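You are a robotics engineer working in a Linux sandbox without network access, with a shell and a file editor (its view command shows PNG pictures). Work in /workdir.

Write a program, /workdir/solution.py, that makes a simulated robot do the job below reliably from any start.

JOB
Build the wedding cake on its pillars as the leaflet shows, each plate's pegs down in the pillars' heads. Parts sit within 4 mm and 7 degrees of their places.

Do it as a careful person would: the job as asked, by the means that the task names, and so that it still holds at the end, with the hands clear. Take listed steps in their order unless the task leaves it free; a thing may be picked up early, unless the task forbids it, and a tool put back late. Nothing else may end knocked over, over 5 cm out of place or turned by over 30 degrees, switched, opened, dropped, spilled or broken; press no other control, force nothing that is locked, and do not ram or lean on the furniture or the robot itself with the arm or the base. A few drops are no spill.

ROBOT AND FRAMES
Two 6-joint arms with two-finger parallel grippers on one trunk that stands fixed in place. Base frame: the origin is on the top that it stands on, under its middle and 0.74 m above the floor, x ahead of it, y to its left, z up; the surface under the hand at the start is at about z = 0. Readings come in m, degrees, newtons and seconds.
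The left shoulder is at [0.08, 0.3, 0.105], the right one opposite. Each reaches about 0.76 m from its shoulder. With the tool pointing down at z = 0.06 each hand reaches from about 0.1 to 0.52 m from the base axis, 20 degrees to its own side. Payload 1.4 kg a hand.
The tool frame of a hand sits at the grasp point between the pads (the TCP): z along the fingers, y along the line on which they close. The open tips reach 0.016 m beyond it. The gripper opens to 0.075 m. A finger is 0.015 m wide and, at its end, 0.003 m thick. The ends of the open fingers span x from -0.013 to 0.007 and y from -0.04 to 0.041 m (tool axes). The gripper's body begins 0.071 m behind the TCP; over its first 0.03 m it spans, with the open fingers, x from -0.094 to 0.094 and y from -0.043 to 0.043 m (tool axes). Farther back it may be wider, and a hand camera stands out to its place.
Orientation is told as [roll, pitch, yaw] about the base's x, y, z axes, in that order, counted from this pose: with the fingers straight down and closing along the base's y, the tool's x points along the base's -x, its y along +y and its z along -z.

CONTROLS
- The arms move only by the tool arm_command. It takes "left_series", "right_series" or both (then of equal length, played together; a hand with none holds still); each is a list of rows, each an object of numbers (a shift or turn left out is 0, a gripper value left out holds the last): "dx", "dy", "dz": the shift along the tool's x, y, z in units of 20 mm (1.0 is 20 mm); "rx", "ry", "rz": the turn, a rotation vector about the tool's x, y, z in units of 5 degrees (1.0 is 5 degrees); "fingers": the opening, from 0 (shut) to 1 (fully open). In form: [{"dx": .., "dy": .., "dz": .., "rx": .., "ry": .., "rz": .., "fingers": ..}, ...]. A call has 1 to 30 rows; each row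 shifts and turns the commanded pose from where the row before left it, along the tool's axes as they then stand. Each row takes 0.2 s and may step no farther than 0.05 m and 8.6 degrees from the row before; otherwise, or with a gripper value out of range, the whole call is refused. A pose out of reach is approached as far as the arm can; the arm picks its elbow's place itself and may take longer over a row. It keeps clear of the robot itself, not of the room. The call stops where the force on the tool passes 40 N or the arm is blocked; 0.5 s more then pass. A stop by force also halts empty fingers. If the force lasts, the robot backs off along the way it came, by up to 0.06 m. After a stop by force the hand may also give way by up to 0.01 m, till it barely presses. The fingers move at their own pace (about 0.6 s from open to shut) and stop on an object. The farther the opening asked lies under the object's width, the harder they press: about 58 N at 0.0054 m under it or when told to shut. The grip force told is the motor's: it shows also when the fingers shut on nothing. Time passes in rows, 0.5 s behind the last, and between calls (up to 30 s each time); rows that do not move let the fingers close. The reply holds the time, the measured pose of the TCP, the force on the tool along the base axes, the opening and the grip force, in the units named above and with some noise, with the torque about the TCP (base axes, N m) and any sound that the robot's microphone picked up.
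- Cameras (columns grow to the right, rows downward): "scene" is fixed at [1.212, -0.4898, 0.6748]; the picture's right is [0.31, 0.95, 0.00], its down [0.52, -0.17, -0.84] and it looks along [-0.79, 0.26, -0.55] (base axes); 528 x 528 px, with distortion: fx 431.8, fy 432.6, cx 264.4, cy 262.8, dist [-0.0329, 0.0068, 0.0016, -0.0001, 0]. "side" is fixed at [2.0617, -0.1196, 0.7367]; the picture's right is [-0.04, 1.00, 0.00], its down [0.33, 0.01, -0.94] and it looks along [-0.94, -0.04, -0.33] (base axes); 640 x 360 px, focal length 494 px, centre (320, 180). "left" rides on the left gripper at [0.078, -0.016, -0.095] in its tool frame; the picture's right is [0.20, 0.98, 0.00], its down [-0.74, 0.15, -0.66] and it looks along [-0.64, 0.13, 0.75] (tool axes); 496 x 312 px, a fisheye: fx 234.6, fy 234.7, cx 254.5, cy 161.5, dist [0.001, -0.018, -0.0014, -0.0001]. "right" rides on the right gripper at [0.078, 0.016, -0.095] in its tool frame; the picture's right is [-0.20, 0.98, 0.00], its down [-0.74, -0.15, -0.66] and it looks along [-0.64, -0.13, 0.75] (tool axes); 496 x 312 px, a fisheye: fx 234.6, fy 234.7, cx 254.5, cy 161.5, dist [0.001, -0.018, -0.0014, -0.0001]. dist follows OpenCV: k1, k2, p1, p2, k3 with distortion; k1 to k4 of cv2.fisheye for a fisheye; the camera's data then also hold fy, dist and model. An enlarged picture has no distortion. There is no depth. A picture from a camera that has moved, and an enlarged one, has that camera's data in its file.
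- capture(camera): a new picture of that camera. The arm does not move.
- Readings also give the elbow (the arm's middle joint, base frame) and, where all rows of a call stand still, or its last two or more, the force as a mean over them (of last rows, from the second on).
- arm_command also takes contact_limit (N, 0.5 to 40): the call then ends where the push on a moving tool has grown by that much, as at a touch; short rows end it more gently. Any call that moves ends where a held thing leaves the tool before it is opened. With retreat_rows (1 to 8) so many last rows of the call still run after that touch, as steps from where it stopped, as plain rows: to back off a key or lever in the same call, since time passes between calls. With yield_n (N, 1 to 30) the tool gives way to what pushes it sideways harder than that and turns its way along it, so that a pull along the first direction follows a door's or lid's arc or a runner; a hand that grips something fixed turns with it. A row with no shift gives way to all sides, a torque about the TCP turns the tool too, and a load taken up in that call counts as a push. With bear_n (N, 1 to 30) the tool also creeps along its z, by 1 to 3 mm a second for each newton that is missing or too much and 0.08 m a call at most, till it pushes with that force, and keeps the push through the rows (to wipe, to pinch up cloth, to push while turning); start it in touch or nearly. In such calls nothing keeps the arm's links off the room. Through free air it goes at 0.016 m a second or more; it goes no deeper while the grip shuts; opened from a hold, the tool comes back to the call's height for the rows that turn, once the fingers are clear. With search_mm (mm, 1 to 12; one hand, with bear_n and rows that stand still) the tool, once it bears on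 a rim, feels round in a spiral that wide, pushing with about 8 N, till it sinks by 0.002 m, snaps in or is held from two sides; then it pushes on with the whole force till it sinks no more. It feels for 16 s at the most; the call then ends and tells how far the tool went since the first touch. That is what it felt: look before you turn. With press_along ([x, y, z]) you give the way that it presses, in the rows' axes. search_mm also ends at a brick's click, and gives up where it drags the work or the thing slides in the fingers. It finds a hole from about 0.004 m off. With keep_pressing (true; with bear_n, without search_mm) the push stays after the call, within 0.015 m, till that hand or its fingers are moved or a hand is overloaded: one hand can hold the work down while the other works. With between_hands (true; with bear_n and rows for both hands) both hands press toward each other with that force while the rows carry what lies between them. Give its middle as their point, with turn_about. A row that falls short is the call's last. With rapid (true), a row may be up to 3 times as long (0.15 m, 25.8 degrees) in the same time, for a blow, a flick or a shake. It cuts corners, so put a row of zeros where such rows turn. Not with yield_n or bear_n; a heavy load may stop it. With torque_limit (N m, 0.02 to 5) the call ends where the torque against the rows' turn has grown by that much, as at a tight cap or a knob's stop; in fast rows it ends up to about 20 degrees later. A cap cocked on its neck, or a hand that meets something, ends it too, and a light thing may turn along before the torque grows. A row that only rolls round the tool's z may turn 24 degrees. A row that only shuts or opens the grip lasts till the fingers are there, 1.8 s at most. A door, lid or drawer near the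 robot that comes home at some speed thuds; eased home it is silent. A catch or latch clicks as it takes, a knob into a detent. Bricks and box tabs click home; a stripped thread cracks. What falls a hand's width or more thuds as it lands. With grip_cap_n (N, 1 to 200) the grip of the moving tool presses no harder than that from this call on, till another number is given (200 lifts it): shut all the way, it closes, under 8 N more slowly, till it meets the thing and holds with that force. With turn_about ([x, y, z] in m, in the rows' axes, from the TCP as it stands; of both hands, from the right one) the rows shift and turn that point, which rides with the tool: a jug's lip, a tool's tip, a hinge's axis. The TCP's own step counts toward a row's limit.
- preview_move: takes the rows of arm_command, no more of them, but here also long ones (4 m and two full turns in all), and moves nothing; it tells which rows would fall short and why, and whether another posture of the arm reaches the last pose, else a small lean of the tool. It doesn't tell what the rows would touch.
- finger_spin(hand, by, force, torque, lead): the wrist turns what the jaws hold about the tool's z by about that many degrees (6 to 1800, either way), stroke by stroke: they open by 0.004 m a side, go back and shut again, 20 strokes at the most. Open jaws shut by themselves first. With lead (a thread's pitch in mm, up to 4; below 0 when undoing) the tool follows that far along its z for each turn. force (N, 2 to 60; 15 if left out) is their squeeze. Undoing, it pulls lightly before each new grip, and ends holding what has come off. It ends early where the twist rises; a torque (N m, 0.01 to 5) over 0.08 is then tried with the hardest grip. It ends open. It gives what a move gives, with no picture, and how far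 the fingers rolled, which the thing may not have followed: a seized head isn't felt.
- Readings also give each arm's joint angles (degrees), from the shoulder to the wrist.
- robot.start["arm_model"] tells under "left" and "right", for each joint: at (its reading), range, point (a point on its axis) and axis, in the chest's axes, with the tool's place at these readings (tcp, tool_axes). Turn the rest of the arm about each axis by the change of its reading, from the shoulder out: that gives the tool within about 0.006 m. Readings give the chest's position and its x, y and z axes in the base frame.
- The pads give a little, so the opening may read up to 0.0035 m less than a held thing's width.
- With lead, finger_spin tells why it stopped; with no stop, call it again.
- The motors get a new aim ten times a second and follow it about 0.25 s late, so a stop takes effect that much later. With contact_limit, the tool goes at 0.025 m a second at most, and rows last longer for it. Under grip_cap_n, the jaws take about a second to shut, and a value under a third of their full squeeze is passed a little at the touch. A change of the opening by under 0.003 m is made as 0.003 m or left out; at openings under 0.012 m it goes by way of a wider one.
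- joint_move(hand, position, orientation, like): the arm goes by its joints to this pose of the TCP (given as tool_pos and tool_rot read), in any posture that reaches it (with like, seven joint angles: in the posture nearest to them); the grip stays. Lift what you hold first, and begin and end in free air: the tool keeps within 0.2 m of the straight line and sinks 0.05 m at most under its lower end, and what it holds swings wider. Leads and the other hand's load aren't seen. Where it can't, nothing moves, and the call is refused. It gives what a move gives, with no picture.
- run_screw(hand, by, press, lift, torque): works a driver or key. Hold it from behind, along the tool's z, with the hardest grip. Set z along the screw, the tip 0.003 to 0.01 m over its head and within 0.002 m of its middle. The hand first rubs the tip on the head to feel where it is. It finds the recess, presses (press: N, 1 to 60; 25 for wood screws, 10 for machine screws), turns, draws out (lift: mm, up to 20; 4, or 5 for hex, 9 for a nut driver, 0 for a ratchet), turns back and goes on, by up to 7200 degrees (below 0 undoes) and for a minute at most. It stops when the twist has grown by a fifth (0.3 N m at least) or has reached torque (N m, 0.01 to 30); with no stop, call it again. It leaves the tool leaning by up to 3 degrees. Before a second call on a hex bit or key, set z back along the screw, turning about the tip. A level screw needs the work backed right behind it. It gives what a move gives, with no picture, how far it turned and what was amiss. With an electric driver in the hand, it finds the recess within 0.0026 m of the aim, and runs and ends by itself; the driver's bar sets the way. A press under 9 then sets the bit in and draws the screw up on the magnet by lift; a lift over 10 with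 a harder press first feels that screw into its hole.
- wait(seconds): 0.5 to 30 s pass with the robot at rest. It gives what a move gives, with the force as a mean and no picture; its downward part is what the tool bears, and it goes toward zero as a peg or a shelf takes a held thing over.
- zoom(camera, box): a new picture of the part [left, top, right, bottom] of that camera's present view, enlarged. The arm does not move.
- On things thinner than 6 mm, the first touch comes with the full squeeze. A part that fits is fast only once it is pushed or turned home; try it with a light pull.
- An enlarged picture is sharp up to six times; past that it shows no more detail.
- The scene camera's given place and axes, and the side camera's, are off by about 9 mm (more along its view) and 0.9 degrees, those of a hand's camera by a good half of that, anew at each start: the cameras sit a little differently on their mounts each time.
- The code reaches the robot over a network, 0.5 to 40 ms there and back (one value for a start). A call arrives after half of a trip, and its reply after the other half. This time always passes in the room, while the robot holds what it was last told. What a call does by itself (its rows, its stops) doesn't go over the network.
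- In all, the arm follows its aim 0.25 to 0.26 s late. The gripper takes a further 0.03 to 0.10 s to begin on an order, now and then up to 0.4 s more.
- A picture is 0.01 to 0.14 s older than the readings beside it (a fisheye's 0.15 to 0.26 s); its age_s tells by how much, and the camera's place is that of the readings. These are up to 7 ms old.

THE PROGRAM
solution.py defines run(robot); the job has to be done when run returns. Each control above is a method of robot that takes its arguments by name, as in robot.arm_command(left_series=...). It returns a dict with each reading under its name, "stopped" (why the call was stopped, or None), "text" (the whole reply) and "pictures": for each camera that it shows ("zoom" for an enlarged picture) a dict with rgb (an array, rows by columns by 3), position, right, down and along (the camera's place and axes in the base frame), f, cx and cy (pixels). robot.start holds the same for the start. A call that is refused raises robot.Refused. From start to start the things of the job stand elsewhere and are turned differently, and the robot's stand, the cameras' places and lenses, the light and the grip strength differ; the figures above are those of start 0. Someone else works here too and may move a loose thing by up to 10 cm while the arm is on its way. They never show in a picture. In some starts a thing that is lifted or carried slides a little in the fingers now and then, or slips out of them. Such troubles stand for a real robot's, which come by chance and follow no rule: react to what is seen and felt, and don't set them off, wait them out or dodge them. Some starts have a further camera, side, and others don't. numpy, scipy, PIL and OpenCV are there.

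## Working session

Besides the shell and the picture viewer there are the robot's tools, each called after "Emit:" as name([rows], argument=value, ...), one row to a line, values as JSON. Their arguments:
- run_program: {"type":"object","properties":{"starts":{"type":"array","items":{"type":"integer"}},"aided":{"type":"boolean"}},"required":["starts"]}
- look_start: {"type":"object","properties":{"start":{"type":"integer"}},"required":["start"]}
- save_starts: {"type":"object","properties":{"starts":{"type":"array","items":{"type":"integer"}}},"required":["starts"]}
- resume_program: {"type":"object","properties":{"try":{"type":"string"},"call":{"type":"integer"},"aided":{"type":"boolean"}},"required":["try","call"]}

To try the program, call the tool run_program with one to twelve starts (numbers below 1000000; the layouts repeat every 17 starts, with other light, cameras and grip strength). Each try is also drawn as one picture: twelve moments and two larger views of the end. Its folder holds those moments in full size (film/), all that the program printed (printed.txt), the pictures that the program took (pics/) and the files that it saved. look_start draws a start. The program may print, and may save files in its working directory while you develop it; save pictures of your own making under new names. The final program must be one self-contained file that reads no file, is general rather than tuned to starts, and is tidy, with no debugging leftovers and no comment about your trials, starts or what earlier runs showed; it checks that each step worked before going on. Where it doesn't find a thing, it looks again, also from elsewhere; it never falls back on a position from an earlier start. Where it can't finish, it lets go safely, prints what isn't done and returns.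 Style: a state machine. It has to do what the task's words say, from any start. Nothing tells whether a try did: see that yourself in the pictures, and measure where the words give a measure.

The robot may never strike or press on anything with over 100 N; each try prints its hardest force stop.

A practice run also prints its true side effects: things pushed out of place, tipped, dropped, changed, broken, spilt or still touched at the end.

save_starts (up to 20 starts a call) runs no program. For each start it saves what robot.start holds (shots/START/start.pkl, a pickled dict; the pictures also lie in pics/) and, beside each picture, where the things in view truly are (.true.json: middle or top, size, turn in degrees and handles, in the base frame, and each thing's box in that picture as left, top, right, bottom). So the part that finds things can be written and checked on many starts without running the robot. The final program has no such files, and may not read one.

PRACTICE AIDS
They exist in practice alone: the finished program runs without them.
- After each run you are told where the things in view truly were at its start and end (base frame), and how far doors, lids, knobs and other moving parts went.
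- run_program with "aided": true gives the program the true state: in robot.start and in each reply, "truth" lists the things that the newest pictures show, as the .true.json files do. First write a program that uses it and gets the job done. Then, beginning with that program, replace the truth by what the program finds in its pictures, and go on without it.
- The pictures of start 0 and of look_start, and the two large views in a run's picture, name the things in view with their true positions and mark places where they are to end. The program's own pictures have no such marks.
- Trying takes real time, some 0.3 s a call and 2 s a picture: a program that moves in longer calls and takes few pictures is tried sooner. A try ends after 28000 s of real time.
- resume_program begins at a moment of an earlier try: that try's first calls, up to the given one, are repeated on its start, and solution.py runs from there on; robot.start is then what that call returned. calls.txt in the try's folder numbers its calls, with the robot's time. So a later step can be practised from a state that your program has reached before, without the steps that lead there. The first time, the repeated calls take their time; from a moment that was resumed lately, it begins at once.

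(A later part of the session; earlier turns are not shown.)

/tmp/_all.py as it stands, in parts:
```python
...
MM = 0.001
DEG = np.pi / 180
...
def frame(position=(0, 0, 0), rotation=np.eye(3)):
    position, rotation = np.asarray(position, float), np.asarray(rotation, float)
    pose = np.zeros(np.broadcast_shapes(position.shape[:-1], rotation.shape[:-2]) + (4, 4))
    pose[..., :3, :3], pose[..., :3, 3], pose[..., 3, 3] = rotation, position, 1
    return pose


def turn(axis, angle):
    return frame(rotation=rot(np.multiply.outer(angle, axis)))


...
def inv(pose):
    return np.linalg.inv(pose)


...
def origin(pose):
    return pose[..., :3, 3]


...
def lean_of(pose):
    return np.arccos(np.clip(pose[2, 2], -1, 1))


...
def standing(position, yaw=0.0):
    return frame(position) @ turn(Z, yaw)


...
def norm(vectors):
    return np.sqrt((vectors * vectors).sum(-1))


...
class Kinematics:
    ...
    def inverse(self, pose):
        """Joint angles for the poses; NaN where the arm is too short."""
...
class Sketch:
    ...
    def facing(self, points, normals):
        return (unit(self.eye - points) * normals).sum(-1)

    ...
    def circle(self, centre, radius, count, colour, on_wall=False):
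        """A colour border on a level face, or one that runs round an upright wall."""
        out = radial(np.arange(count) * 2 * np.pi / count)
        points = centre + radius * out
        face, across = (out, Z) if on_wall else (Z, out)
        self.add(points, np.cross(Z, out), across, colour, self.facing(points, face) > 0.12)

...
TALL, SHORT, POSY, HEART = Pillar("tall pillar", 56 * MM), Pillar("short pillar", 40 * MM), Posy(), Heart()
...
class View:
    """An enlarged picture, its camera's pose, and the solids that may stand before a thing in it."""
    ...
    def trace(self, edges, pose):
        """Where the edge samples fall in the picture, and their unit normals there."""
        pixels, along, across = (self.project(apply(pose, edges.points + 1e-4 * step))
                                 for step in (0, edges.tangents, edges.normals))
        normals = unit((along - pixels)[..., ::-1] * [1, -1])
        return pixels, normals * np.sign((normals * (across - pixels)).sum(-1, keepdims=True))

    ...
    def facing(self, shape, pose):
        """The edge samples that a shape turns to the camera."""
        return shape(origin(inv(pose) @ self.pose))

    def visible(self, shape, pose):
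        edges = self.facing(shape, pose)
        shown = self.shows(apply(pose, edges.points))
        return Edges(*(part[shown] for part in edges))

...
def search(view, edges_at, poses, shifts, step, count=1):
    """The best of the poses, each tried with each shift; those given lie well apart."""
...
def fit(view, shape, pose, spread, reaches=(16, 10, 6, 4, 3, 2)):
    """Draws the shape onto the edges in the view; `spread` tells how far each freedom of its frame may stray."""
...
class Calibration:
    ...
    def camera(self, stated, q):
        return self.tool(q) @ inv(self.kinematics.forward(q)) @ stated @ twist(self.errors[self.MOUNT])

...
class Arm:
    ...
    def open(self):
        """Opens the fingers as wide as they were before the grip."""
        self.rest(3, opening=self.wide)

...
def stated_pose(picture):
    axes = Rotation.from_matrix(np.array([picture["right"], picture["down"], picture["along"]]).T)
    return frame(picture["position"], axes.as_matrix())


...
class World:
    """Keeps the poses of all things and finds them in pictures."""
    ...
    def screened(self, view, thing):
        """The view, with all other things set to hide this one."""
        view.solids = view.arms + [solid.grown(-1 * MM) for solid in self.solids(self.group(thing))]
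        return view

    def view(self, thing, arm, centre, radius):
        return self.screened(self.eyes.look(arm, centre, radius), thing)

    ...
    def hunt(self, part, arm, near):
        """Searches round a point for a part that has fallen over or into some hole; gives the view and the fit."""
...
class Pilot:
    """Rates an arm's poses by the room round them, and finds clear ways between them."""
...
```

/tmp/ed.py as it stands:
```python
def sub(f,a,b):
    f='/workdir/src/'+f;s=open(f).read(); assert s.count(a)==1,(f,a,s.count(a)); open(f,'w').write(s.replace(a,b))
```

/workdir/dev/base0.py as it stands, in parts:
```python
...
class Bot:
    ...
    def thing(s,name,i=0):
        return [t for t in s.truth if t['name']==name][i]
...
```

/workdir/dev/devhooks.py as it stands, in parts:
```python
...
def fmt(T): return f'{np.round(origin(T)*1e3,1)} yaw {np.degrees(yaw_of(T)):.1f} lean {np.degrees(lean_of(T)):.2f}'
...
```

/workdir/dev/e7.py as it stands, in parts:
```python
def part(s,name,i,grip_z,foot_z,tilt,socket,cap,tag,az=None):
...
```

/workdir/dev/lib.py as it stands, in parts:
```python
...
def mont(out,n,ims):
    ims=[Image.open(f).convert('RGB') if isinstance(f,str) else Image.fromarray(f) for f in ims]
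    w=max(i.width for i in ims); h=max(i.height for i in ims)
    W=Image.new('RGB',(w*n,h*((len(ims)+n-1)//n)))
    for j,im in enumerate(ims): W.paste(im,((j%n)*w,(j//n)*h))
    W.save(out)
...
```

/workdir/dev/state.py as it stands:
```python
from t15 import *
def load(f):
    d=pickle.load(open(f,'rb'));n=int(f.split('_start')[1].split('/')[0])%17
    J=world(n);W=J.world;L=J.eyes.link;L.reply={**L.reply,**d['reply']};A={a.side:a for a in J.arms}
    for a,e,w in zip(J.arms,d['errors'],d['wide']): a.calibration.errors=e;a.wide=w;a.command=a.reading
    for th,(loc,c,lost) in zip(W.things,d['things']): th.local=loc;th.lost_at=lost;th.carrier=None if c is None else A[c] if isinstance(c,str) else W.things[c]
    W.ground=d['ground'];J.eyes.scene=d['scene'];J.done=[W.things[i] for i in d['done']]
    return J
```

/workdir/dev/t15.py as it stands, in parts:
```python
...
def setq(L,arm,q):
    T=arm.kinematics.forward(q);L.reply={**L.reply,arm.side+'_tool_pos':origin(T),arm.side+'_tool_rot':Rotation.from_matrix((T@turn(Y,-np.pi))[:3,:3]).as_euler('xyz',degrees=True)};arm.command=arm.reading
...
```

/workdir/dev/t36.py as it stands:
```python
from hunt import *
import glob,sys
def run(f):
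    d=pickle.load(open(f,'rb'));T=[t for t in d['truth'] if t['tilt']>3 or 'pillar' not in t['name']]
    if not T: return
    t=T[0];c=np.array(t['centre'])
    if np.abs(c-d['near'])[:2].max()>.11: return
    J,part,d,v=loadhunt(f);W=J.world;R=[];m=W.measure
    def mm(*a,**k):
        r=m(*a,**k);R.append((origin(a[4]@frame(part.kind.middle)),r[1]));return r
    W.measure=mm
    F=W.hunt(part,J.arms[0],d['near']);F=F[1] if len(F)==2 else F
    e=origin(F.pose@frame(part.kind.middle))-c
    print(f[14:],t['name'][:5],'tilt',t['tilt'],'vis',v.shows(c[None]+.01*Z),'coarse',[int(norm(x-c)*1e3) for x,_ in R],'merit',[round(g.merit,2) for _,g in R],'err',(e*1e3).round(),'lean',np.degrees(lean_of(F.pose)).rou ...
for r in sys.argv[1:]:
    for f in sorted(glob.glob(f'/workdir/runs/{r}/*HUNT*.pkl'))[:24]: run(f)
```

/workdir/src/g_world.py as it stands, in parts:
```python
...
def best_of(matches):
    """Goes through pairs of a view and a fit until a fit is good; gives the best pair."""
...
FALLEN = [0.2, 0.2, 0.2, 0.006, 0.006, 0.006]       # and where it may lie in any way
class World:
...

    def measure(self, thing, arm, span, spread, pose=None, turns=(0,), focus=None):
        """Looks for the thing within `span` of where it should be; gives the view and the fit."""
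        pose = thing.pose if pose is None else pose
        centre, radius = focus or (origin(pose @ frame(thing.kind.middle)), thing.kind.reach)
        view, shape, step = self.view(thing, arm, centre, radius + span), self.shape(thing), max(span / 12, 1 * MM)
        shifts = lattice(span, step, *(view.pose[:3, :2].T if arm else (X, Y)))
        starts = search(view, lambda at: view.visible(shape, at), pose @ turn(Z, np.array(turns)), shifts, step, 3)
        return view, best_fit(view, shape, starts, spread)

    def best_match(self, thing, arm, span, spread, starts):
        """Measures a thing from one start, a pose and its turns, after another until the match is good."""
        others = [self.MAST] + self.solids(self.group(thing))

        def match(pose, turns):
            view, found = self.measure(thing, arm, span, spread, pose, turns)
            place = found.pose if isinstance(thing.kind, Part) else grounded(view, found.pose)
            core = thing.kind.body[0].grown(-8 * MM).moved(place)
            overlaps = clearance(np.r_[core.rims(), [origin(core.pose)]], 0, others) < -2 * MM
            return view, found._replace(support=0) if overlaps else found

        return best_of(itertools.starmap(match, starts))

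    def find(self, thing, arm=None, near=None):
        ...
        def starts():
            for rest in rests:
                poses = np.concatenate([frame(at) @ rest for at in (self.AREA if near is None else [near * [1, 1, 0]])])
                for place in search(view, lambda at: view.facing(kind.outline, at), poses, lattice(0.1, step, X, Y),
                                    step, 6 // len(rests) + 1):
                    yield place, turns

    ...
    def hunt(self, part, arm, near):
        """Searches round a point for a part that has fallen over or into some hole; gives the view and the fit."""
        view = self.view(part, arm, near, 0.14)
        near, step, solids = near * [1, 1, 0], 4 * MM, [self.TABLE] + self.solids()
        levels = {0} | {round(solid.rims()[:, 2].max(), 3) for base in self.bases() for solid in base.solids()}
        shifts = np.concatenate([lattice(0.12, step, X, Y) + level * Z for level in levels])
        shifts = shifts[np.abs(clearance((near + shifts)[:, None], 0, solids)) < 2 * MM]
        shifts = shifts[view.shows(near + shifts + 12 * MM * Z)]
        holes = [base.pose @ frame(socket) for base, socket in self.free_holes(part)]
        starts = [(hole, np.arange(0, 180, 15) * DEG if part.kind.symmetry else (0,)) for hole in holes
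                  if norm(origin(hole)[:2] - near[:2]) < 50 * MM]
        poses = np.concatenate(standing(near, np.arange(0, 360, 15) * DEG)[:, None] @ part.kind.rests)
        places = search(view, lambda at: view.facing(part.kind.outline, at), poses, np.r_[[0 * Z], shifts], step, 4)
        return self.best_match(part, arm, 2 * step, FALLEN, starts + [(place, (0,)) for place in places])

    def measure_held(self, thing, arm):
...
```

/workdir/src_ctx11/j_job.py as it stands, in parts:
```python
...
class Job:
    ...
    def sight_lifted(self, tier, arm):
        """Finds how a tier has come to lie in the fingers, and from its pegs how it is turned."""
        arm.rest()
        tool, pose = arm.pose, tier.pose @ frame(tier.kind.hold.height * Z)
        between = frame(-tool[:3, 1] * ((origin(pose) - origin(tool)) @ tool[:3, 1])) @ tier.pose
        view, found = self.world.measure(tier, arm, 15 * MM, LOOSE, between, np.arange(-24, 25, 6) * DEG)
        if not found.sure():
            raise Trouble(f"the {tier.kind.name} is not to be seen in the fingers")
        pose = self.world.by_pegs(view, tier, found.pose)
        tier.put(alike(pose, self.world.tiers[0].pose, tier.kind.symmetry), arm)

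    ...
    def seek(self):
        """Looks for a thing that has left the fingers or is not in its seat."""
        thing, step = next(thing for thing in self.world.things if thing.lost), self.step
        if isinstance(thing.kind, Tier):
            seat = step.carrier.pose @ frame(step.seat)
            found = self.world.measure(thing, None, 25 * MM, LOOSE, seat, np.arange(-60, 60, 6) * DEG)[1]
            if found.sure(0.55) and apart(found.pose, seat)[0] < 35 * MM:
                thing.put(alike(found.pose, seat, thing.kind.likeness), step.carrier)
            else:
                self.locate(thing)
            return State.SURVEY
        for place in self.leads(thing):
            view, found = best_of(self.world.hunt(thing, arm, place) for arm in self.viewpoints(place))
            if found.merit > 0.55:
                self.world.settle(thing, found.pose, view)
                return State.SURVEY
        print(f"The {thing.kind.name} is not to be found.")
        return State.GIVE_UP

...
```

```bash
cd /workdir/dev; cat > t39.py <<'E'
from state import *
import glob,re,json
from PIL import Image
R='/workdir/runs/024_start1000/'
fs=sorted(glob.glob(R+'pics/*_zoom.png'),key=lambda f:int(re.findall(r'\d+',f.split('/')[-1])[0]))
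calls=[l.split() for l in open(R+'calls.txt') if l.split()[-1]=='zoom']
M={int(c[0]):f for c,f in zip(calls,fs)}
def pic(i):
    d=json.load(open(M[i][:-3]+'json'));d['rgb']=np.array(Image.open(M[i]).convert('RGB'));return d
J=load('/workdir/runs/025_start1000/state_126_pick.pkl');W=J.world
def handview(i,arm):
    p=pic(i);S=stated_pose(p)
    # camera position -> reading: the zoom keeps the position; find the tool from position + unknown zoom rotation
    return p,S
def overlay(view,items):
    im=view.image.astype(np.uint8).copy()
    for shape,pose in items:
        e=view.visible(shape,pose)
        if len(e.points):
            for u in view.trace(e,pose)[0]: cv2.circle(im,(int(u[0]*16),int(u[1]*16)),14,(255,0,0),-1,cv2.LINE_AA,4)
    return im
if __name__=='__main__':
    for i in (700,701,707,708,712,713,717,718,724,725,731,732):
        p=pic(i);print(i,p['position'],np.round(p['along'],4),np.round(p['right'],4),p['f'],p['cx'],p['cy'])
    print(open(R+'calls.txt').read().split('\n')[688:740])
E
python3 t39.py
```

```text
700 [0.0121, 0.1308, 0.0927] [ 0.7502 -0.6049  0.2672] [ 0.6554  0.734  -0.178 ] 249.0 148.4 391.9
701 [0.0121, 0.1308, 0.0927] [ 0.7502 -0.6049  0.2672] [ 0.6554  0.734  -0.1781] 413.9 214.2 368.5
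707 [0.0115, 0.1289, 0.0729] [ 0.7496 -0.6079  0.262 ] [ 0.6571  0.7311 -0.184 ] 313.2 157.7 400.3
708 [0.0115, 0.1289, 0.0729] [ 0.7496 -0.6079  0.262 ] [ 0.6571  0.7311 -0.184 ] 413.0 214.1 370.9
712 [0.012, 0.1302, 0.0716] [ 0.7493 -0.604   0.2716] [ 0.6556  0.7343 -0.1762] 316.3 161.3 401.4
713 [0.012, 0.1302, 0.0716] [ 0.7493 -0.604   0.2716] [ 0.6556  0.7343 -0.1762] 413.4 217.0 370.6
717 [0.0134, 0.1299, 0.0753] [ 0.7523 -0.6146  0.2372] [ 0.6557  0.7333 -0.1796] 317.3 163.8 398.7
718 [0.0134, 0.1299, 0.0753] [ 0.7523 -0.6146  0.2372] [ 0.6557  0.7333 -0.1796] 403.9 217.3 364.4
724 [0.0114, 0.1308, 0.072] [ 0.7506 -0.6037  0.2684] [ 0.6543  0.7355 -0.1757] 318.6 162.4 401.8
725 [0.0114, 0.1308, 0.072] [ 0.7506 -0.6037  0.2684] [ 0.6543  0.7355 -0.1757] 413.0 214.1 370.9
731 [0.017, 0.1274, 0.0768] [ 0.7523 -0.619   0.2256] [ 0.6568  0.7317 -0.1827] 314.1 160.2 397.0
732 [0.017, 0.1274, 0.0768] [ 0.7523 -0.619   0.2256] [ 0.6568  0.7317 -0.1827] 401.5 216.0 363.0
['689 765.2 s arm_command', '690 765.2 s zoom', '691 766.4 s arm_command', '692 772.7 s arm_command', '693 772.7 s zoom', '694 780.2 s arm_command', '695 781.3 s arm_command', '696 782.0 s arm_command', '697 782.7 s arm_command', '698 783.5 s arm_command', '699 784.2 s arm_command', '700 784.2 s zoom', '701 784.3 s zoom', '702 785.5 s arm_command', '703 786.2 s arm_command', '704 787.0 s arm_command', '705 787.7 s arm_command', '706 788.4 s arm_command', '707 788.5 s zoom', '708 788.5 s zoom', '709 789.3 s arm_command', '710 790.3 s arm_command', '711 791.0 s arm_command', '712 791.0 s zoom', '713 791.1 s zoom', '714 791.9 s arm_command', '715 792.6 s arm_command', '716 793.4 s arm_command', '717 793.4 s zoom', '718 793.5 s zoom', '719 794.3 s arm_command', '720 795.0 s arm_command', '721 795.7 s arm_command',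 '722 796.5 s arm_command', '723 797.2 s arm_command', '724 797.2 s zoom', '725 797.3 s zoom', '726 798.4 s arm_command', '727 799.1 s arm_command', '728 799.8 s arm_command', '729 800.5 s arm_command', '730 801.2 s arm_command', '731 801.2 s zoom', '732 801.4 s zoom', '733 802.6 s arm_command', '734 803.3 s arm_command', '735 804.4 s arm_command', '736 805.5 s arm_command', '737 806.6 s arm_command', '738 813.0 s arm_command', '739 813.0 s zoom', '740 825.7 s arm_command']
```

```bash
cd /workdir/dev; cat > t40.py <<'E'
from t39 import *
A=J.arms;L=J.eyes.link;part=W.parts[-1];part.carrier=part.local=None;part.lost_at=np.array([.31,.05,.03])
for a in A: setq(L,a,Pilot.PARKED)
def look_at(i):
    p=pic(i);S=stated_pose(p)
    if S[2,3]>1: 
        v=View(p,J.eyes.scene@inv(stated_pose(J.eyes.lenses['scene']))@S);return v,None
    best=None
    for a in A:
        q=a.kinematics.inverse(S@inv(a.mount));print(a.side,np.degrees(q).round(),end=' ')
    a=A[SIDE[i]];q=a.kinematics.inverse(S@inv(a.mount));v=View(p,a.calibration.camera(S,q));return v,a
SIDE={}
for i in (757,758,759,760,761,764,772,773,774,779,790,791,798,799,807,808,815,816):
    p=pic(i);S=stated_pose(p);print(i,p['position'],[(a.side,np.degrees(a.kinematics.inverse(S@inv(a.mount))).round().tolist()) for a in A])
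print(J.eyes.lenses['scene']['position'])
E
python3 t40.py; cat lib.py | head -30
```

```text
757 [0.1482, 0.1101, 0.252] [('right', [65.0, 22.0, 65.0, 61.0, 102.0, 58.0]), ('left', [-56.0, 10.0, 80.0, 96.0, 56.0, -38.0])]
758 [0.1482, 0.1101, 0.252] [('right', [65.0, 22.0, 65.0, 61.0, 102.0, 58.0]), ('left', [-56.0, 10.0, 80.0, 96.0, 56.0, -38.0])]
759 [0.1482, 0.1101, 0.252] [('right', [65.0, 22.0, 65.0, 61.0, 102.0, 58.0]), ('left', [-56.0, 10.0, 80.0, 96.0, 56.0, -38.0])]
760 [0.1482, 0.1101, 0.252] [('right', [65.0, 22.0, 65.0, 61.0, 102.0, 58.0]), ('left', [-56.0, 10.0, 80.0, 96.0, 56.0, -38.0])]
761 [0.1482, 0.1101, 0.252] [('right', [65.0, 22.0, 65.0, 61.0, 102.0, 58.0]), ('left', [-56.0, 10.0, 80.0, 96.0, 56.0, -38.0])]
764 [0.2002, 0.1033, 0.2857] [('right', [63.0, -5.0, 104.0, 34.0, 121.0, 105.0]), ('left', [-69.0, 20.0, 74.0, 88.0, 36.0, 10.0])]
772 [0.2018, 0.1942, 0.2606] [('right', [63.0, nan, nan, nan, 105.0, 96.0]), ('left', [-40.0, -2.0, 91.0, 75.0, 93.0, 14.0])]
773 [0.2018, 0.1942, 0.2606] [('right', [63.0, nan, nan, nan, 105.0, 96.0]), ('left', [-40.0, -2.0, 91.0, 75.0, 93.0, 14.0])]
774 [0.2018, 0.1942, 0.2606] [('right', [63.0, nan, nan, nan, 105.0, 96.0]), ('left', [-40.0, -2.0, 91.0, 75.0, 93.0, 14.0])]
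779 [0.3036, 0.2695, 0.2473] [('right', [72.0, nan, nan, nan, 144.0, 173.0]), ('left', [-37.0, -34.0, 131.0, 27.0, 86.0, 79.0])]
790 [0.223, 0.0836, 0.3187] [('right', [49.0, 23.0, 58.0, 65.0, 80.0, 66.0]), ('left', [-51.0, nan, nan, nan, 60.0, -18.0])]
791 [0.223, 0.0836, 0.3188] [('right', [49.0, 23.0, 58.0, 65.0, 80.0, 66.0]), ('left', [-51.0, nan, nan, nan, 60.0, -18.0])]
798 [0.1772, 0.1036, 0.2921] [('right', [66.0, -6.0, 104.0, 36.0, 122.0, 105.0]), ('left', [-71.0, 21.0, 71.0, 96.0, 37.0, 1.0])]
799 [0.1771, 0.1036, 0.2923] [('right', [66.0, -6.0, 104.0, 36.0, 122.0, 105.0]), ('left', [-71.0, 21.0, 71.0, 96.0, 37.0, 1.0])]
807 [0.1849, 0.2074, 0.2657] [('right', [66.0, nan, nan, nan, 105.0, 99.0]), ('left', [-41.0, -7.0, 94.0, 76.0, 94.0, 15.0])]
808 [0.1849, 0.2074, 0.2656] [('right', [66.0, nan, nan, nan, 105.0, 99.0]), ('left', [-41.0, -7.0, 94.0, 76.0, 94.0, 15.0])]
815 [0.2861, 0.2777, 0.2528] [('right', [75.0, nan, nan, nan, 143.0, 178.0]), ('left', [-38.0, -39.0, 131.0, 31.0, 86.0, 79.0])]
816 [0.286, 0.2777, 0.2527] [('right', [75.0, nan, nan, nan, 143.0, 178.0]), ('left', [-38.0, -39.0, 131.0, 31.0, 86.0, 79.0])]
[ 1.1555 -0.173   0.8643]
import glob,json,pickle,sys
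from PIL import Image
_src=''.join(open(f).read() for f in sorted(glob.glob('/workdir/src/[a-z]_*.py')))
open('/tmp/_all.py','w').write(_src)
exec(compile(_src,'/tmp/_all.py','exec'))
np.set_printoptions(precision=4,suppress=True,linewidth=200)
def start(s): return pickle.load(open(f'/workdir/shots/{s}/start.pkl','rb'))
def truth(s):
    d={}
    for f in sorted(glob.glob(f'/workdir/shots/{s}/pics/000_*.true.json')):
        for t in json.load(open(f))['things']: d[(t['name'],tuple(np.round(t['centre'],3)))]=t
    o={}
    for t in d.values(): o.setdefault(t['name'],[]).append(t)
    return o
def load(n):
    n=n[:-4] if n.endswith('.png') else n
    d=json.load(open(n+'.json'))
    d['rgb']=np.array(Image.open(n+'.png').convert('RGB'));return d
def mont(out,n,ims):
    ims=[Image.open(f).convert('RGB') if isinstance(f,str) else Image.fromarray(f) for f in ims]
    w=max(i.width for i in ims); h=max(i.height for i in ims)
    W=Image.new('RGB',(w*n,h*((len(ims)+n-1)//n)))
    for j,im in enumerate(ims): W.paste(im,((j%n)*w,(j//n)*h))
    W.save(out)
import os
_d=os.getcwd();os.chdir('/tmp');exec(open('/workdir/dev/devhooks.py').read());os.chdir(_d)
def lview(n):
    d=load(n);v=View(d,np.array(d['pose']) if 'pose' in d else stated_pose(d));v.d=d;return v
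```

```bash
cd /workdir/dev; cat > t40.py <<'E'
from t39 import *
A=J.arms;L=J.eyes.link;part=W.parts[-1];part.carrier=part.local=None;part.lost_at=np.array([.31,.05,.03])
for a in A: setq(L,a,Pilot.PARKED)
def hv(i,s):
    p=pic(i);S=stated_pose(p);a=A[s];q=a.kinematics.inverse(S@inv(a.mount));return View(p,a.calibration.camera(S,q))
ims=[]
for w,z,s in ((757,758,0),(772,773,1),(790,791,0),(798,799,0),(807,808,1),(815,816,1)):
    n=[0]
    def look(arm,c,r):
        n[0]+=1;return hv(w if n[0]==1 else z,s)
    J.eyes.look=look;Rs=[];m=World.measure
    def mm(*a,**k):
        r=m(W,*a,**k);Rs.append((origin(a[4]@frame(part.kind.middle)),r[1]));return r
    W.measure=mm
    v,F=W.hunt(part,A[s],np.array([.33,.05,0]))
    print(w,'coarse',[(x*1e3).round() for x,_ in Rs][:5],'sup',[round(g.support,2) for _,g in Rs],'| merit %.2f sup %.2f shown %.2f n %d'%(F.merit,F.support,F.shown,F.count),fmt(F.pose))
    g=max((g for _,g in Rs),key=lambda g:g.merit)
    ims.append(overlay(v,[(W.shape(part),g.pose),(W.shape(W.blocks[0]),W.blocks[0].pose)]))
mont('/tmp/m.png',3,ims)
E
python3 t40.py
```

```text
757 coarse [array([378.,   2.,  15.]), array([326., -10.,  15.]), array([446., -38.,  15.]), array([298.,  98.,  42.])] sup [np.float64(0.36), np.float64(0.21), 0, np.float64(0.24)] | merit 0.24 sup 0.24 shown 1.00 n 161 [289.2 110.6  48.1] yaw 33.9 lean 109.06
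772 coarse [array([322.,  78.,  15.]), array([430., -18.,  15.]), array([450., -38.,  15.]), array([334.,  98.,  15.])] sup [np.float64(0.52), 0, 0, np.float64(0.3)] | merit 0.52 sup 0.52 shown 0.82 n 135 [310.7  65.   12.4] yaw -118.7 lean 75.50
790 coarse [array([322.,  82.,   9.]), array([350.,   2.,  15.]), array([434., -22.,  15.]), array([338.,  -6.,  15.])] sup [np.float64(0.35), np.float64(0.0), 0, 0] | merit 0.35 sup 0.35 shown 0.75 n 125 [306.8  72.9   6. ] yaw 119.5 lean 102.50
798 coarse [array([326.,  82.,   9.]), array([430., -18.,  15.]), array([378.,   2.,  15.]), array([358.,   2.,  15.])] sup [np.float64(0.36), 0, 0, 0] | merit 0.36 sup 0.36 shown 0.70 n 116 [307.6  69.3   9.3] yaw 125.8 lean 99.73
807 coarse [array([322.,  78.,  15.]), array([238.,  70.,  47.]), array([430.,  74.,  15.]), array([334.,  98.,  15.])] sup [np.float64(0.53), np.float64(0.27), np.float64(0.16), np.float64(0.39)] | merit 0.53 sup 0.53 shown 0.79 n 129 [310.7  64.6  12.1] yaw -126.8 lean 76.36
815 coarse [array([254., -70.,  28.]), array([414., -46., 150.]), array([354., -62., 200.]), array([374., -66., 200.])] sup [np.float64(0.33), 0, 0, 0] | merit 0.05 sup 0.33 shown 0.10 n 12 [255.8 -82.8  13. ] yaw -112.7 lean 75.99
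```

View /tmp/m.png

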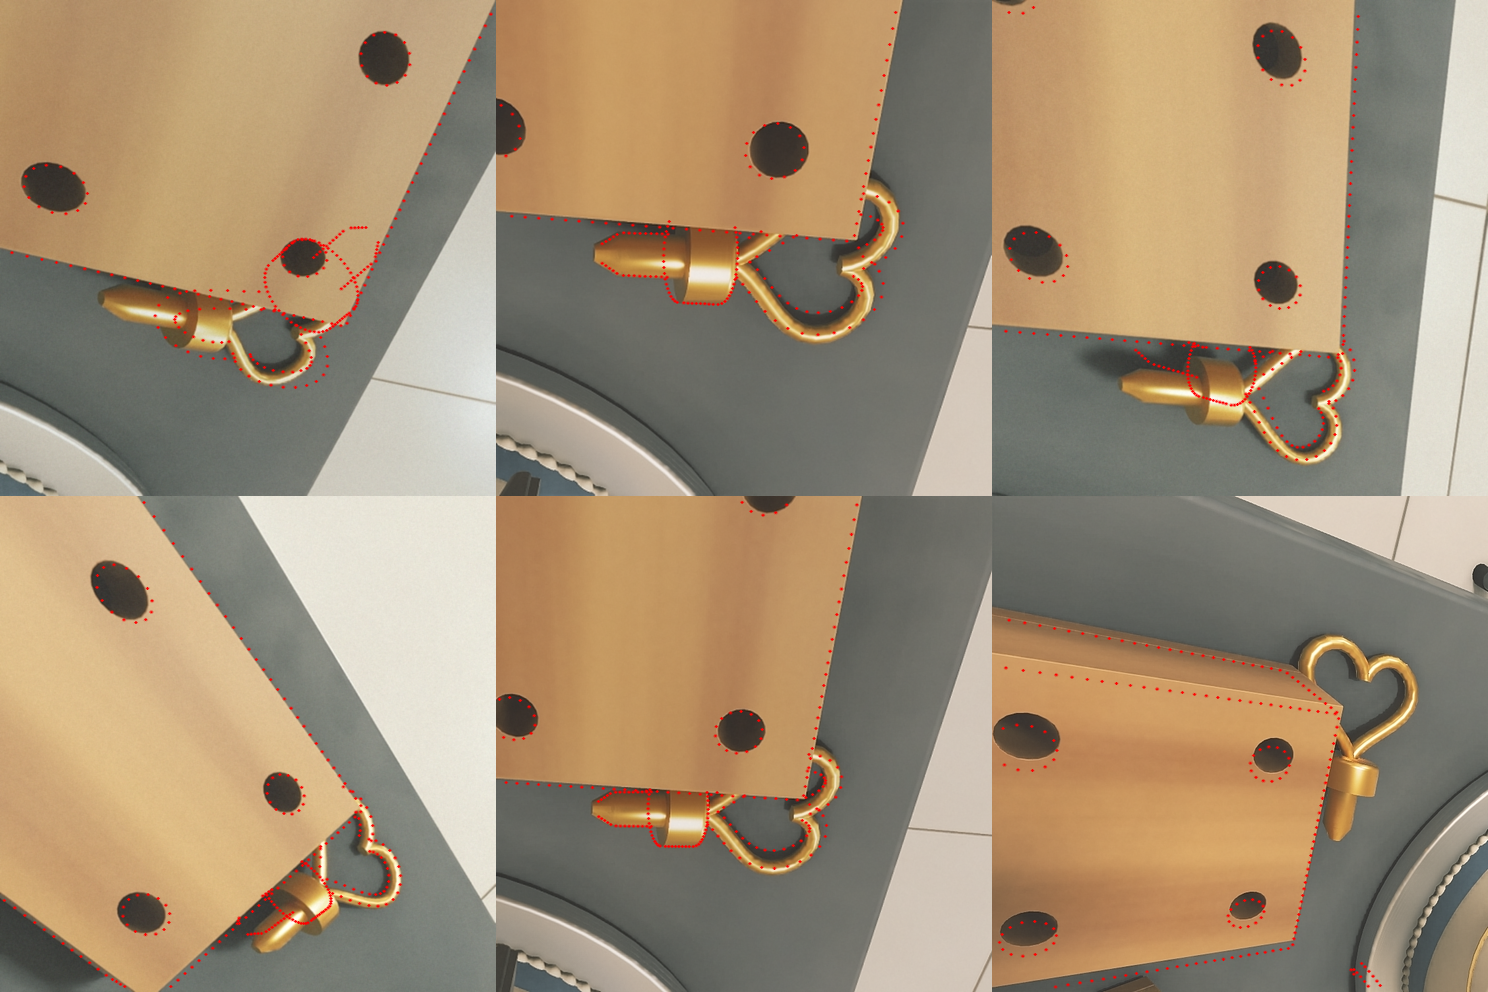

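```bash
cd /workdir; python3 - <<'E'
exec(open('/tmp/ed.py').read())
sub('g_world.py','''        starts = [(hole, np.arange(0, 180, 15) * DEG if part.kind.symmetry else (0,)) for hole in holes
                  if norm(origin(hole)[:2] - near[:2]) < 50 * MM]
''','''        holes = [hole for hole in holes if norm(origin(hole)[:2] - near[:2]) < 50 * MM]
''')
sub('g_world.py','''        return self.best_match(part, arm, 2 * step, FALLEN, starts + [(place, (0,)) for place in places])''',
'''        turns = np.arange(0, 180, 15) * DEG if part.kind.symmetry else (0,)
        return self.best_match(part, arm, 2 * step, FALLEN, [(place, turns) for place in holes + places])''')
E
cd dev; python3 t40.py
```

```text
757 coarse [array([378.,   2.,  15.]), array([326., -10.,  15.]), array([446., -38.,  15.]), array([298.,  98.,  42.])] sup [np.float64(0.47), np.float64(0.75), 0, np.float64(0.23)] | merit 0.23 sup 0.23 shown 1.00 n 164 [288.7 110.9  48.5] yaw 32.5 lean 103.99
772 coarse [array([322.,  78.,  15.]), array([430., -18.,  15.]), array([450., -38.,  15.]), array([334.,  98.,  15.])] sup [np.float64(0.48), 0, 0, np.float64(0.29)] | merit 0.48 sup 0.48 shown 0.80 n 131 [313.1  63.4   8.5] yaw -56.1 lean 79.34
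790 coarse [array([322.,  82.,   9.]), array([350.,   2.,  15.]), array([434., -22.,  15.]), array([338.,  -6.,  15.])] sup [np.float64(0.37), np.float64(0.0), 0, 0] | merit 0.37 sup 0.37 shown 0.73 n 121 [307.3  73.    3.7] yaw -57.0 lean 105.30
798 coarse [array([326.,  82.,   9.]), array([430., -18.,  15.]), array([378.,   2.,  15.]), array([358.,   2.,  15.])] sup [np.float64(0.32), 0, 0, 0] | merit 0.32 sup 0.32 shown 0.70 n 117 [305.9  69.1  11.6] yaw -51.3 lean 97.03
807 coarse [array([322.,  78.,  15.]), array([238.,  70.,  47.]), array([430.,  74.,  15.]), array([334.,  98.,  15.])] sup [np.float64(0.53), np.float64(0.27), np.float64(0.16), np.float64(0.35)] | merit 0.53 sup 0.53 shown 0.79 n 129 [310.7  64.6  12.1] yaw -126.8 lean 76.36
815 coarse [array([254., -70.,  28.]), array([414., -46., 150.]), array([354., -62., 200.]), array([374., -66., 200.])] sup [np.float64(0.33), 0, 0, 0] | merit 0.05 sup 0.33 shown 0.10 n 12 [255.8 -82.8  13. ] yaw -112.7 lean 75.99
```

View /tmp/m.png

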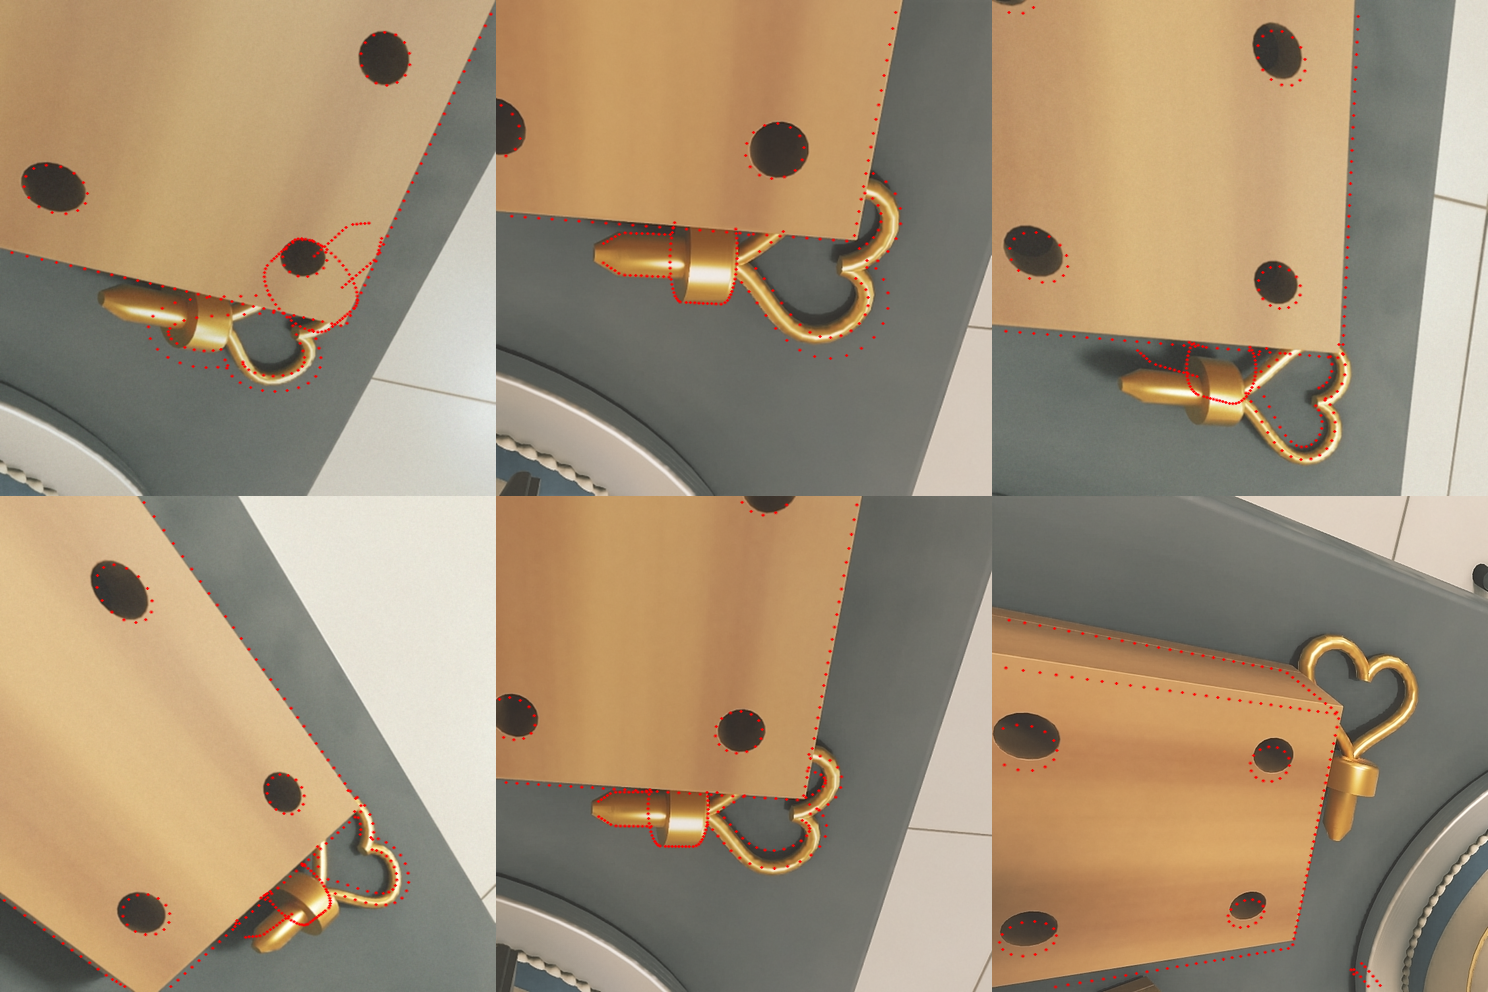

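```bash
cd /workdir/dev; cat > t41.py <<'E'
from t39 import *
A=J.arms;part=W.parts[-1];part.carrier=part.local=None
def hv(i,s):
    p=pic(i);S=stated_pose(p);a=A[s];q=a.kinematics.inverse(S@inv(a.mount));return W.screened(View(p,a.calibration.camera(S,q)),part)
rng=np.random.default_rng(0);ims=[]
for z,s in ((758,0),(773,1),(791,0),(799,0),(808,1),(816,1)):
    v=hv(z,s);Fs=[]
    for k in range(120):
        P=standing(np.array([.322,.078,0])+rng.normal(0,.003,3),rng.normal(128,10)*DEG)@HEART.rests[0]@frame(HEART.middle)@turn(Z,rng.normal(0,20)*DEG)@turn(X,rng.normal(0,8)*DEG)@frame(-HEART.middle)
        Fs.append(fit(v,W.shape(part),P,FALLEN))
    Fs.sort(key=lambda f:-f.support);F=Fs[0]
    print(z,[round(f.support,2) for f in Fs[:12]],'merit %.2f'%F.merit,(origin(F.pose@frame(HEART.middle))*1e3).round(),'lean',np.degrees(lean_of(F.pose)).round(),'head',np.degrees(np.arctan2(F.pose[1,2],F.pose[0,2])).round(),'roll',np.degrees(np.arcsin(F.pose[2,0])).round())
    ims.append(overlay(v,[(W.shape(part),F.pose)]))
mont('/tmp/m.png',3,ims)
E
python3 t41.py
```

```text
758 [np.float64(0.65), np.float64(0.59), np.float64(0.46), np.float64(0.42), np.float64(0.42), np.float64(0.41), np.float64(0.41), np.float64(0.41), np.float64(0.41), np.float64(0.41), np.float64(0.41), np.float64(0.4)] merit 0.65 [322.  75.  10.] lean 102.0 head 41.0 roll 7.0
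773 [np.float64(0.6), np.float64(0.6), np.float64(0.59), np.float64(0.53), np.float64(0.52), np.float64(0.48), np.float64(0.47), np.float64(0.47), np.float64(0.44), np.float64(0.43), np.float64(0.43), np.float64(0.42)] merit 0.60 [322.  77.  11.] lean 102.0 head 41.0 roll 8.0
791 [np.float64(0.65), np.float64(0.64), np.float64(0.64), np.float64(0.64), np.float64(0.64), np.float64(0.63), np.float64(0.63), np.float64(0.63), np.float64(0.63), np.float64(0.61), np.float64(0.6), np.float64(0.59)] merit 0.65 [322.  75.   6.] lean 102.0 head 40.0 roll 8.0
799 [np.float64(0.67), np.float64(0.66), np.float64(0.66), np.float64(0.66), np.float64(0.65), np.float64(0.64), np.float64(0.64), np.float64(0.64), np.float64(0.63), np.float64(0.62), np.float64(0.62), np.float64(0.6)] merit 0.67 [322.  75.  10.] lean 101.0 head 41.0 roll 1.0
808 [np.float64(0.67), np.float64(0.66), np.float64(0.65), np.float64(0.64), np.float64(0.62), np.float64(0.62), np.float64(0.61), np.float64(0.61), np.float64(0.61), np.float64(0.6), np.float64(0.6), np.float64(0.59)] merit 0.67 [322.  76.  11.] lean 101.0 head 40.0 roll 1.0
816 [np.float64(0.66), np.float64(0.62), np.float64(0.62), np.float64(0.62), np.float64(0.61), np.float64(0.6), np.float64(0.59), np.float64(0.58), np.float64(0.58), np.float64(0.58), np.float64(0.54), np.float64(0.54)] merit 0.66 [325.  76.   9.] lean 102.0 head 41.0 roll -2.0
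```

View /tmp/m.png

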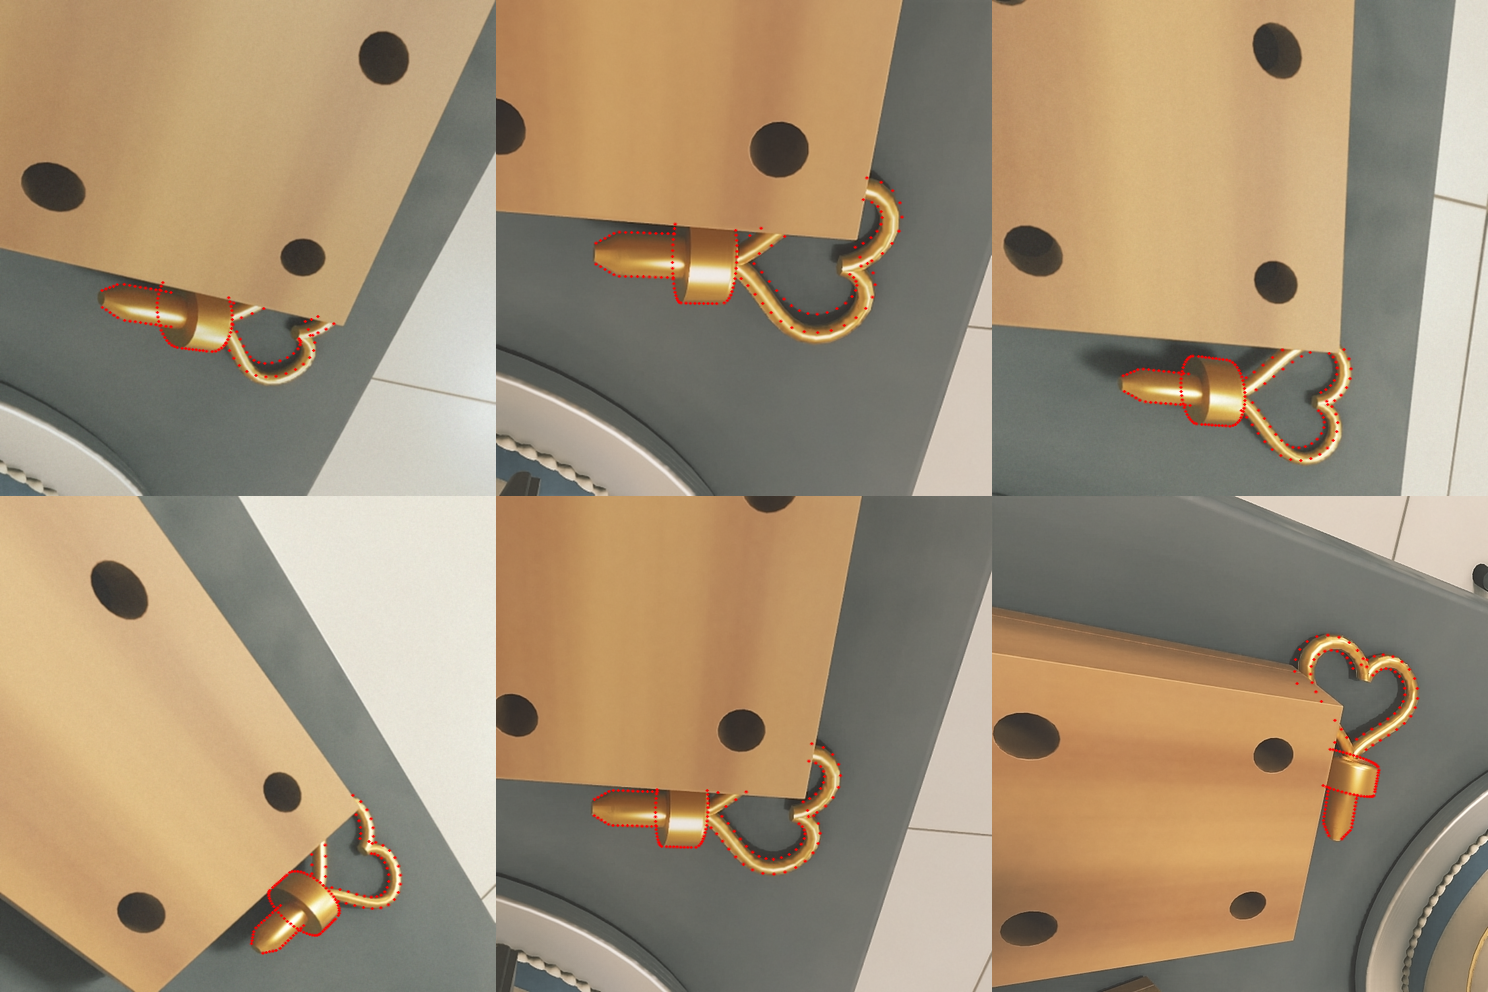

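```bash
cd /workdir; python3 - <<'E'
exec(open('/tmp/ed.py').read())
sub('g_world.py','''    def measure(self, thing, arm, span, spread, pose=None, turns=(0,), focus=None):
        """Looks for the thing within `span` of where it should be; gives the view and the fit."""
        pose = thing.pose if pose is None else pose
        centre, radius = focus or (origin(pose @ frame(thing.kind.middle)), thing.kind.reach)
''','''    def measure(self, thing, arm, span, spread, poses=None, focus=None):
        """Looks for the thing within `span` of its pose, or of those given; gives the view and the fit."""
        poses = np.reshape(thing.pose if poses is None else poses, (-1, 4, 4))
        centre, radius = focus or (origin(poses[0] @ frame(thing.kind.middle)), thing.kind.reach)
''')
sub('g_world.py',"pose @ turn(Z, np.array(turns)), shifts, step, 3)","poses, shifts, step, 3)")
sub('g_world.py','''"""Measures a thing from one start, a pose and its turns, after another until the match is good."""''',
'''"""Measures a thing from one set of poses after another until the match is good."""''')
sub('g_world.py','''        def match(pose, turns):
            view, found = self.measure(thing, arm, span, spread, pose, turns)''','''        def match(poses):
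            view, found = self.measure(thing, arm, span, spread, poses)''')
sub('g_world.py',"best_of(itertools.starmap(match, starts))","best_of(map(match, starts))")
sub('g_world.py',"yield place, turns","yield place @ turn(Z, turns)")
sub('g_world.py','''        holes = [hole for hole in holes if norm(origin(hole)[:2] - near[:2]) < 50 * MM]
''','''        starts = [hole @ turn(Z, np.arange(0, 180, 15) * DEG if part.kind.symmetry else 0) for hole in holes
                  if norm(origin(hole)[:2] - near[:2]) < 50 * MM]
''')
sub('g_world.py','''        places = search(view, lambda at: view.facing(part.kind.outline, at), poses, np.r_[[0 * Z], shifts], step, 4)
        turns = np.arange(0, 180, 15) * DEG if part.kind.symmetry else (0,)
        return self.best_match(part, arm, 2 * step, FALLEN, [(place, turns) for place in holes + places])''',
'''        turned = np.concatenate(turn(Z, np.arange(0, 360, 6) * DEG)[:, None] @ part.kind.rests)[:, :3, :3]
        for place in search(view, lambda at: view.facing(part.kind.outline, at), poses, np.r_[[0 * Z], shifts], step, 4):
            starts.append(frame(origin(place @ frame(part.kind.middle)), turned) @ frame(-part.kind.middle))
        return self.best_match(part, arm, 2 * step, FALLEN, starts)''')
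sub('j_job.py',"LOOSE, between, np.arange(-24, 25, 6) * DEG)","LOOSE, between @ turn(Z, np.arange(-24, 25, 6) * DEG))")
sub('j_job.py',"LOOSE, seat, np.arange(-60, 60, 6) * DEG)[1]","LOOSE, seat @ turn(Z, np.arange(-60, 60, 6) * DEG))[1]")
E
grep -n "measure(" src/*.py; cd dev; sed -i 's/origin(a\[4\]@frame/origin(np.reshape(a[4],(-1,4,4))[0]@frame/' t40.py t36.py; time python3 t40.py; ls ../runs/*/*HUNT*.pkl | cut -d/ -f3 | sort | uniq -c
```

```text
src/g_world.py:185:    def measure(self, thing, arm, span, spread, poses=None, focus=None):
src/g_world.py:199:            view, found = self.measure(thing, arm, span, spread, poses)
src/j_job.py:90:            yield self.world.measure(thing, None, 6 * MM, FIRM)
src/j_job.py:123:            view, found = self.world.measure(bottom, arm, (30 if tier_views else 70) * MM, [0.1] * 3 + [0.02] * 3)
src/j_job.py:171:        view, found = self.world.measure(thing, arm, span, FALLEN if loose else UPRIGHT, focus=focus)
src/j_job.py:284:        view, found = self.world.measure(tier, arm, 15 * MM, LOOSE, between @ turn(Z, np.arange(-24, 25, 6) * DEG))
src/j_job.py:358:            below = self.world.measure(carrier, arm, 10 * MM, UPRIGHT)[1]
src/j_job.py:360:        view, found = self.world.measure(thing, arm, 4 * MM, SEATED, place)
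src/j_job.py:446:            found = self.world.measure(thing, None, 25 * MM, LOOSE, seat @ turn(Z, np.arange(-60, 60, 6) * DEG))[1]
757 coarse [array([378.,   2.,  15.]), array([326., -10.,  15.]), array([446., -38.,  15.]), array([298.,  98.,  42.])] sup [np.float64(0.5), np.float64(1.0), 0, np.float64(0.39)] | merit 0.39 sup 0.39 shown 0.63 n 102 [320.8  86.2  36.2] yaw -96.0 lean 103.15
772 coarse [array([322.,  78.,  15.]), array([430., -18.,  15.]), array([450., -38.,  15.]), array([334.,  98.,  15.])] sup [np.float64(0.61), 0, 0, np.float64(0.32)] | merit 0.61 sup 0.61 shown 0.80 n 133 [311.2  64.9  11.8] yaw 131.5 lean 102.97
790 coarse [array([322.,  82.,   9.]), array([350.,   2.,  15.]), array([434., -22.,  15.]), array([338.,  -6.,  15.])] sup [np.float64(0.59), 0, 0, np.float64(0.17)] | merit 0.59 sup 0.59 shown 0.93 n 155 [310.7  64.4   7.3] yaw 129.5 lean 103.60
798 coarse [array([326.,  82.,   9.]), array([430., -18.,  15.]), array([378.,   2.,  15.]), array([358.,   2.,  15.])] sup [np.float64(0.66), 0, np.float64(0.05), np.float64(0.0)] | merit 0.66 sup 0.66 shown 0.90 n 148 [309.6  64.9  12.4] yaw 130.6 lean 100.88
807 coarse [array([322.,  78.,  15.]), array([238.,  70.,  47.]), array([430.,  74.,  15.]), array([334.,  98.,  15.])] sup [np.float64(0.66), np.float64(0.22), np.float64(0.2), np.float64(0.36)] | merit 0.66 sup 0.66 shown 0.79 n 131 [309.7  66.2  14.6] yaw 131.2 lean 100.62
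815 coarse [array([254., -70.,  28.]), array([414., -46., 150.]), array([354., -62., 200.]), array([374., -66., 200.])] sup [np.float64(0.48), 0, 0, 0] | merit 0.10 sup 0.48 shown 0.13 n 21 [272.1 -55.1  27.8] yaw 48.6 lean 78.47
     83 018_start36
      2 018_start37
     12 018_start38
      2 018_start39
      1 018_start41
      2 018_start42
     64 018_start43
     44 018_start44
    137 018_start45
      1 021_start60
     41 022_start70
     29 022_start72
     38 022_start77
      4 022_start78
     51 022_start79
     31 023_start70
     12 023_start77
      7 023_start79
real	0m58.014s
user	0m55.848s
sys	0m5.034s
```

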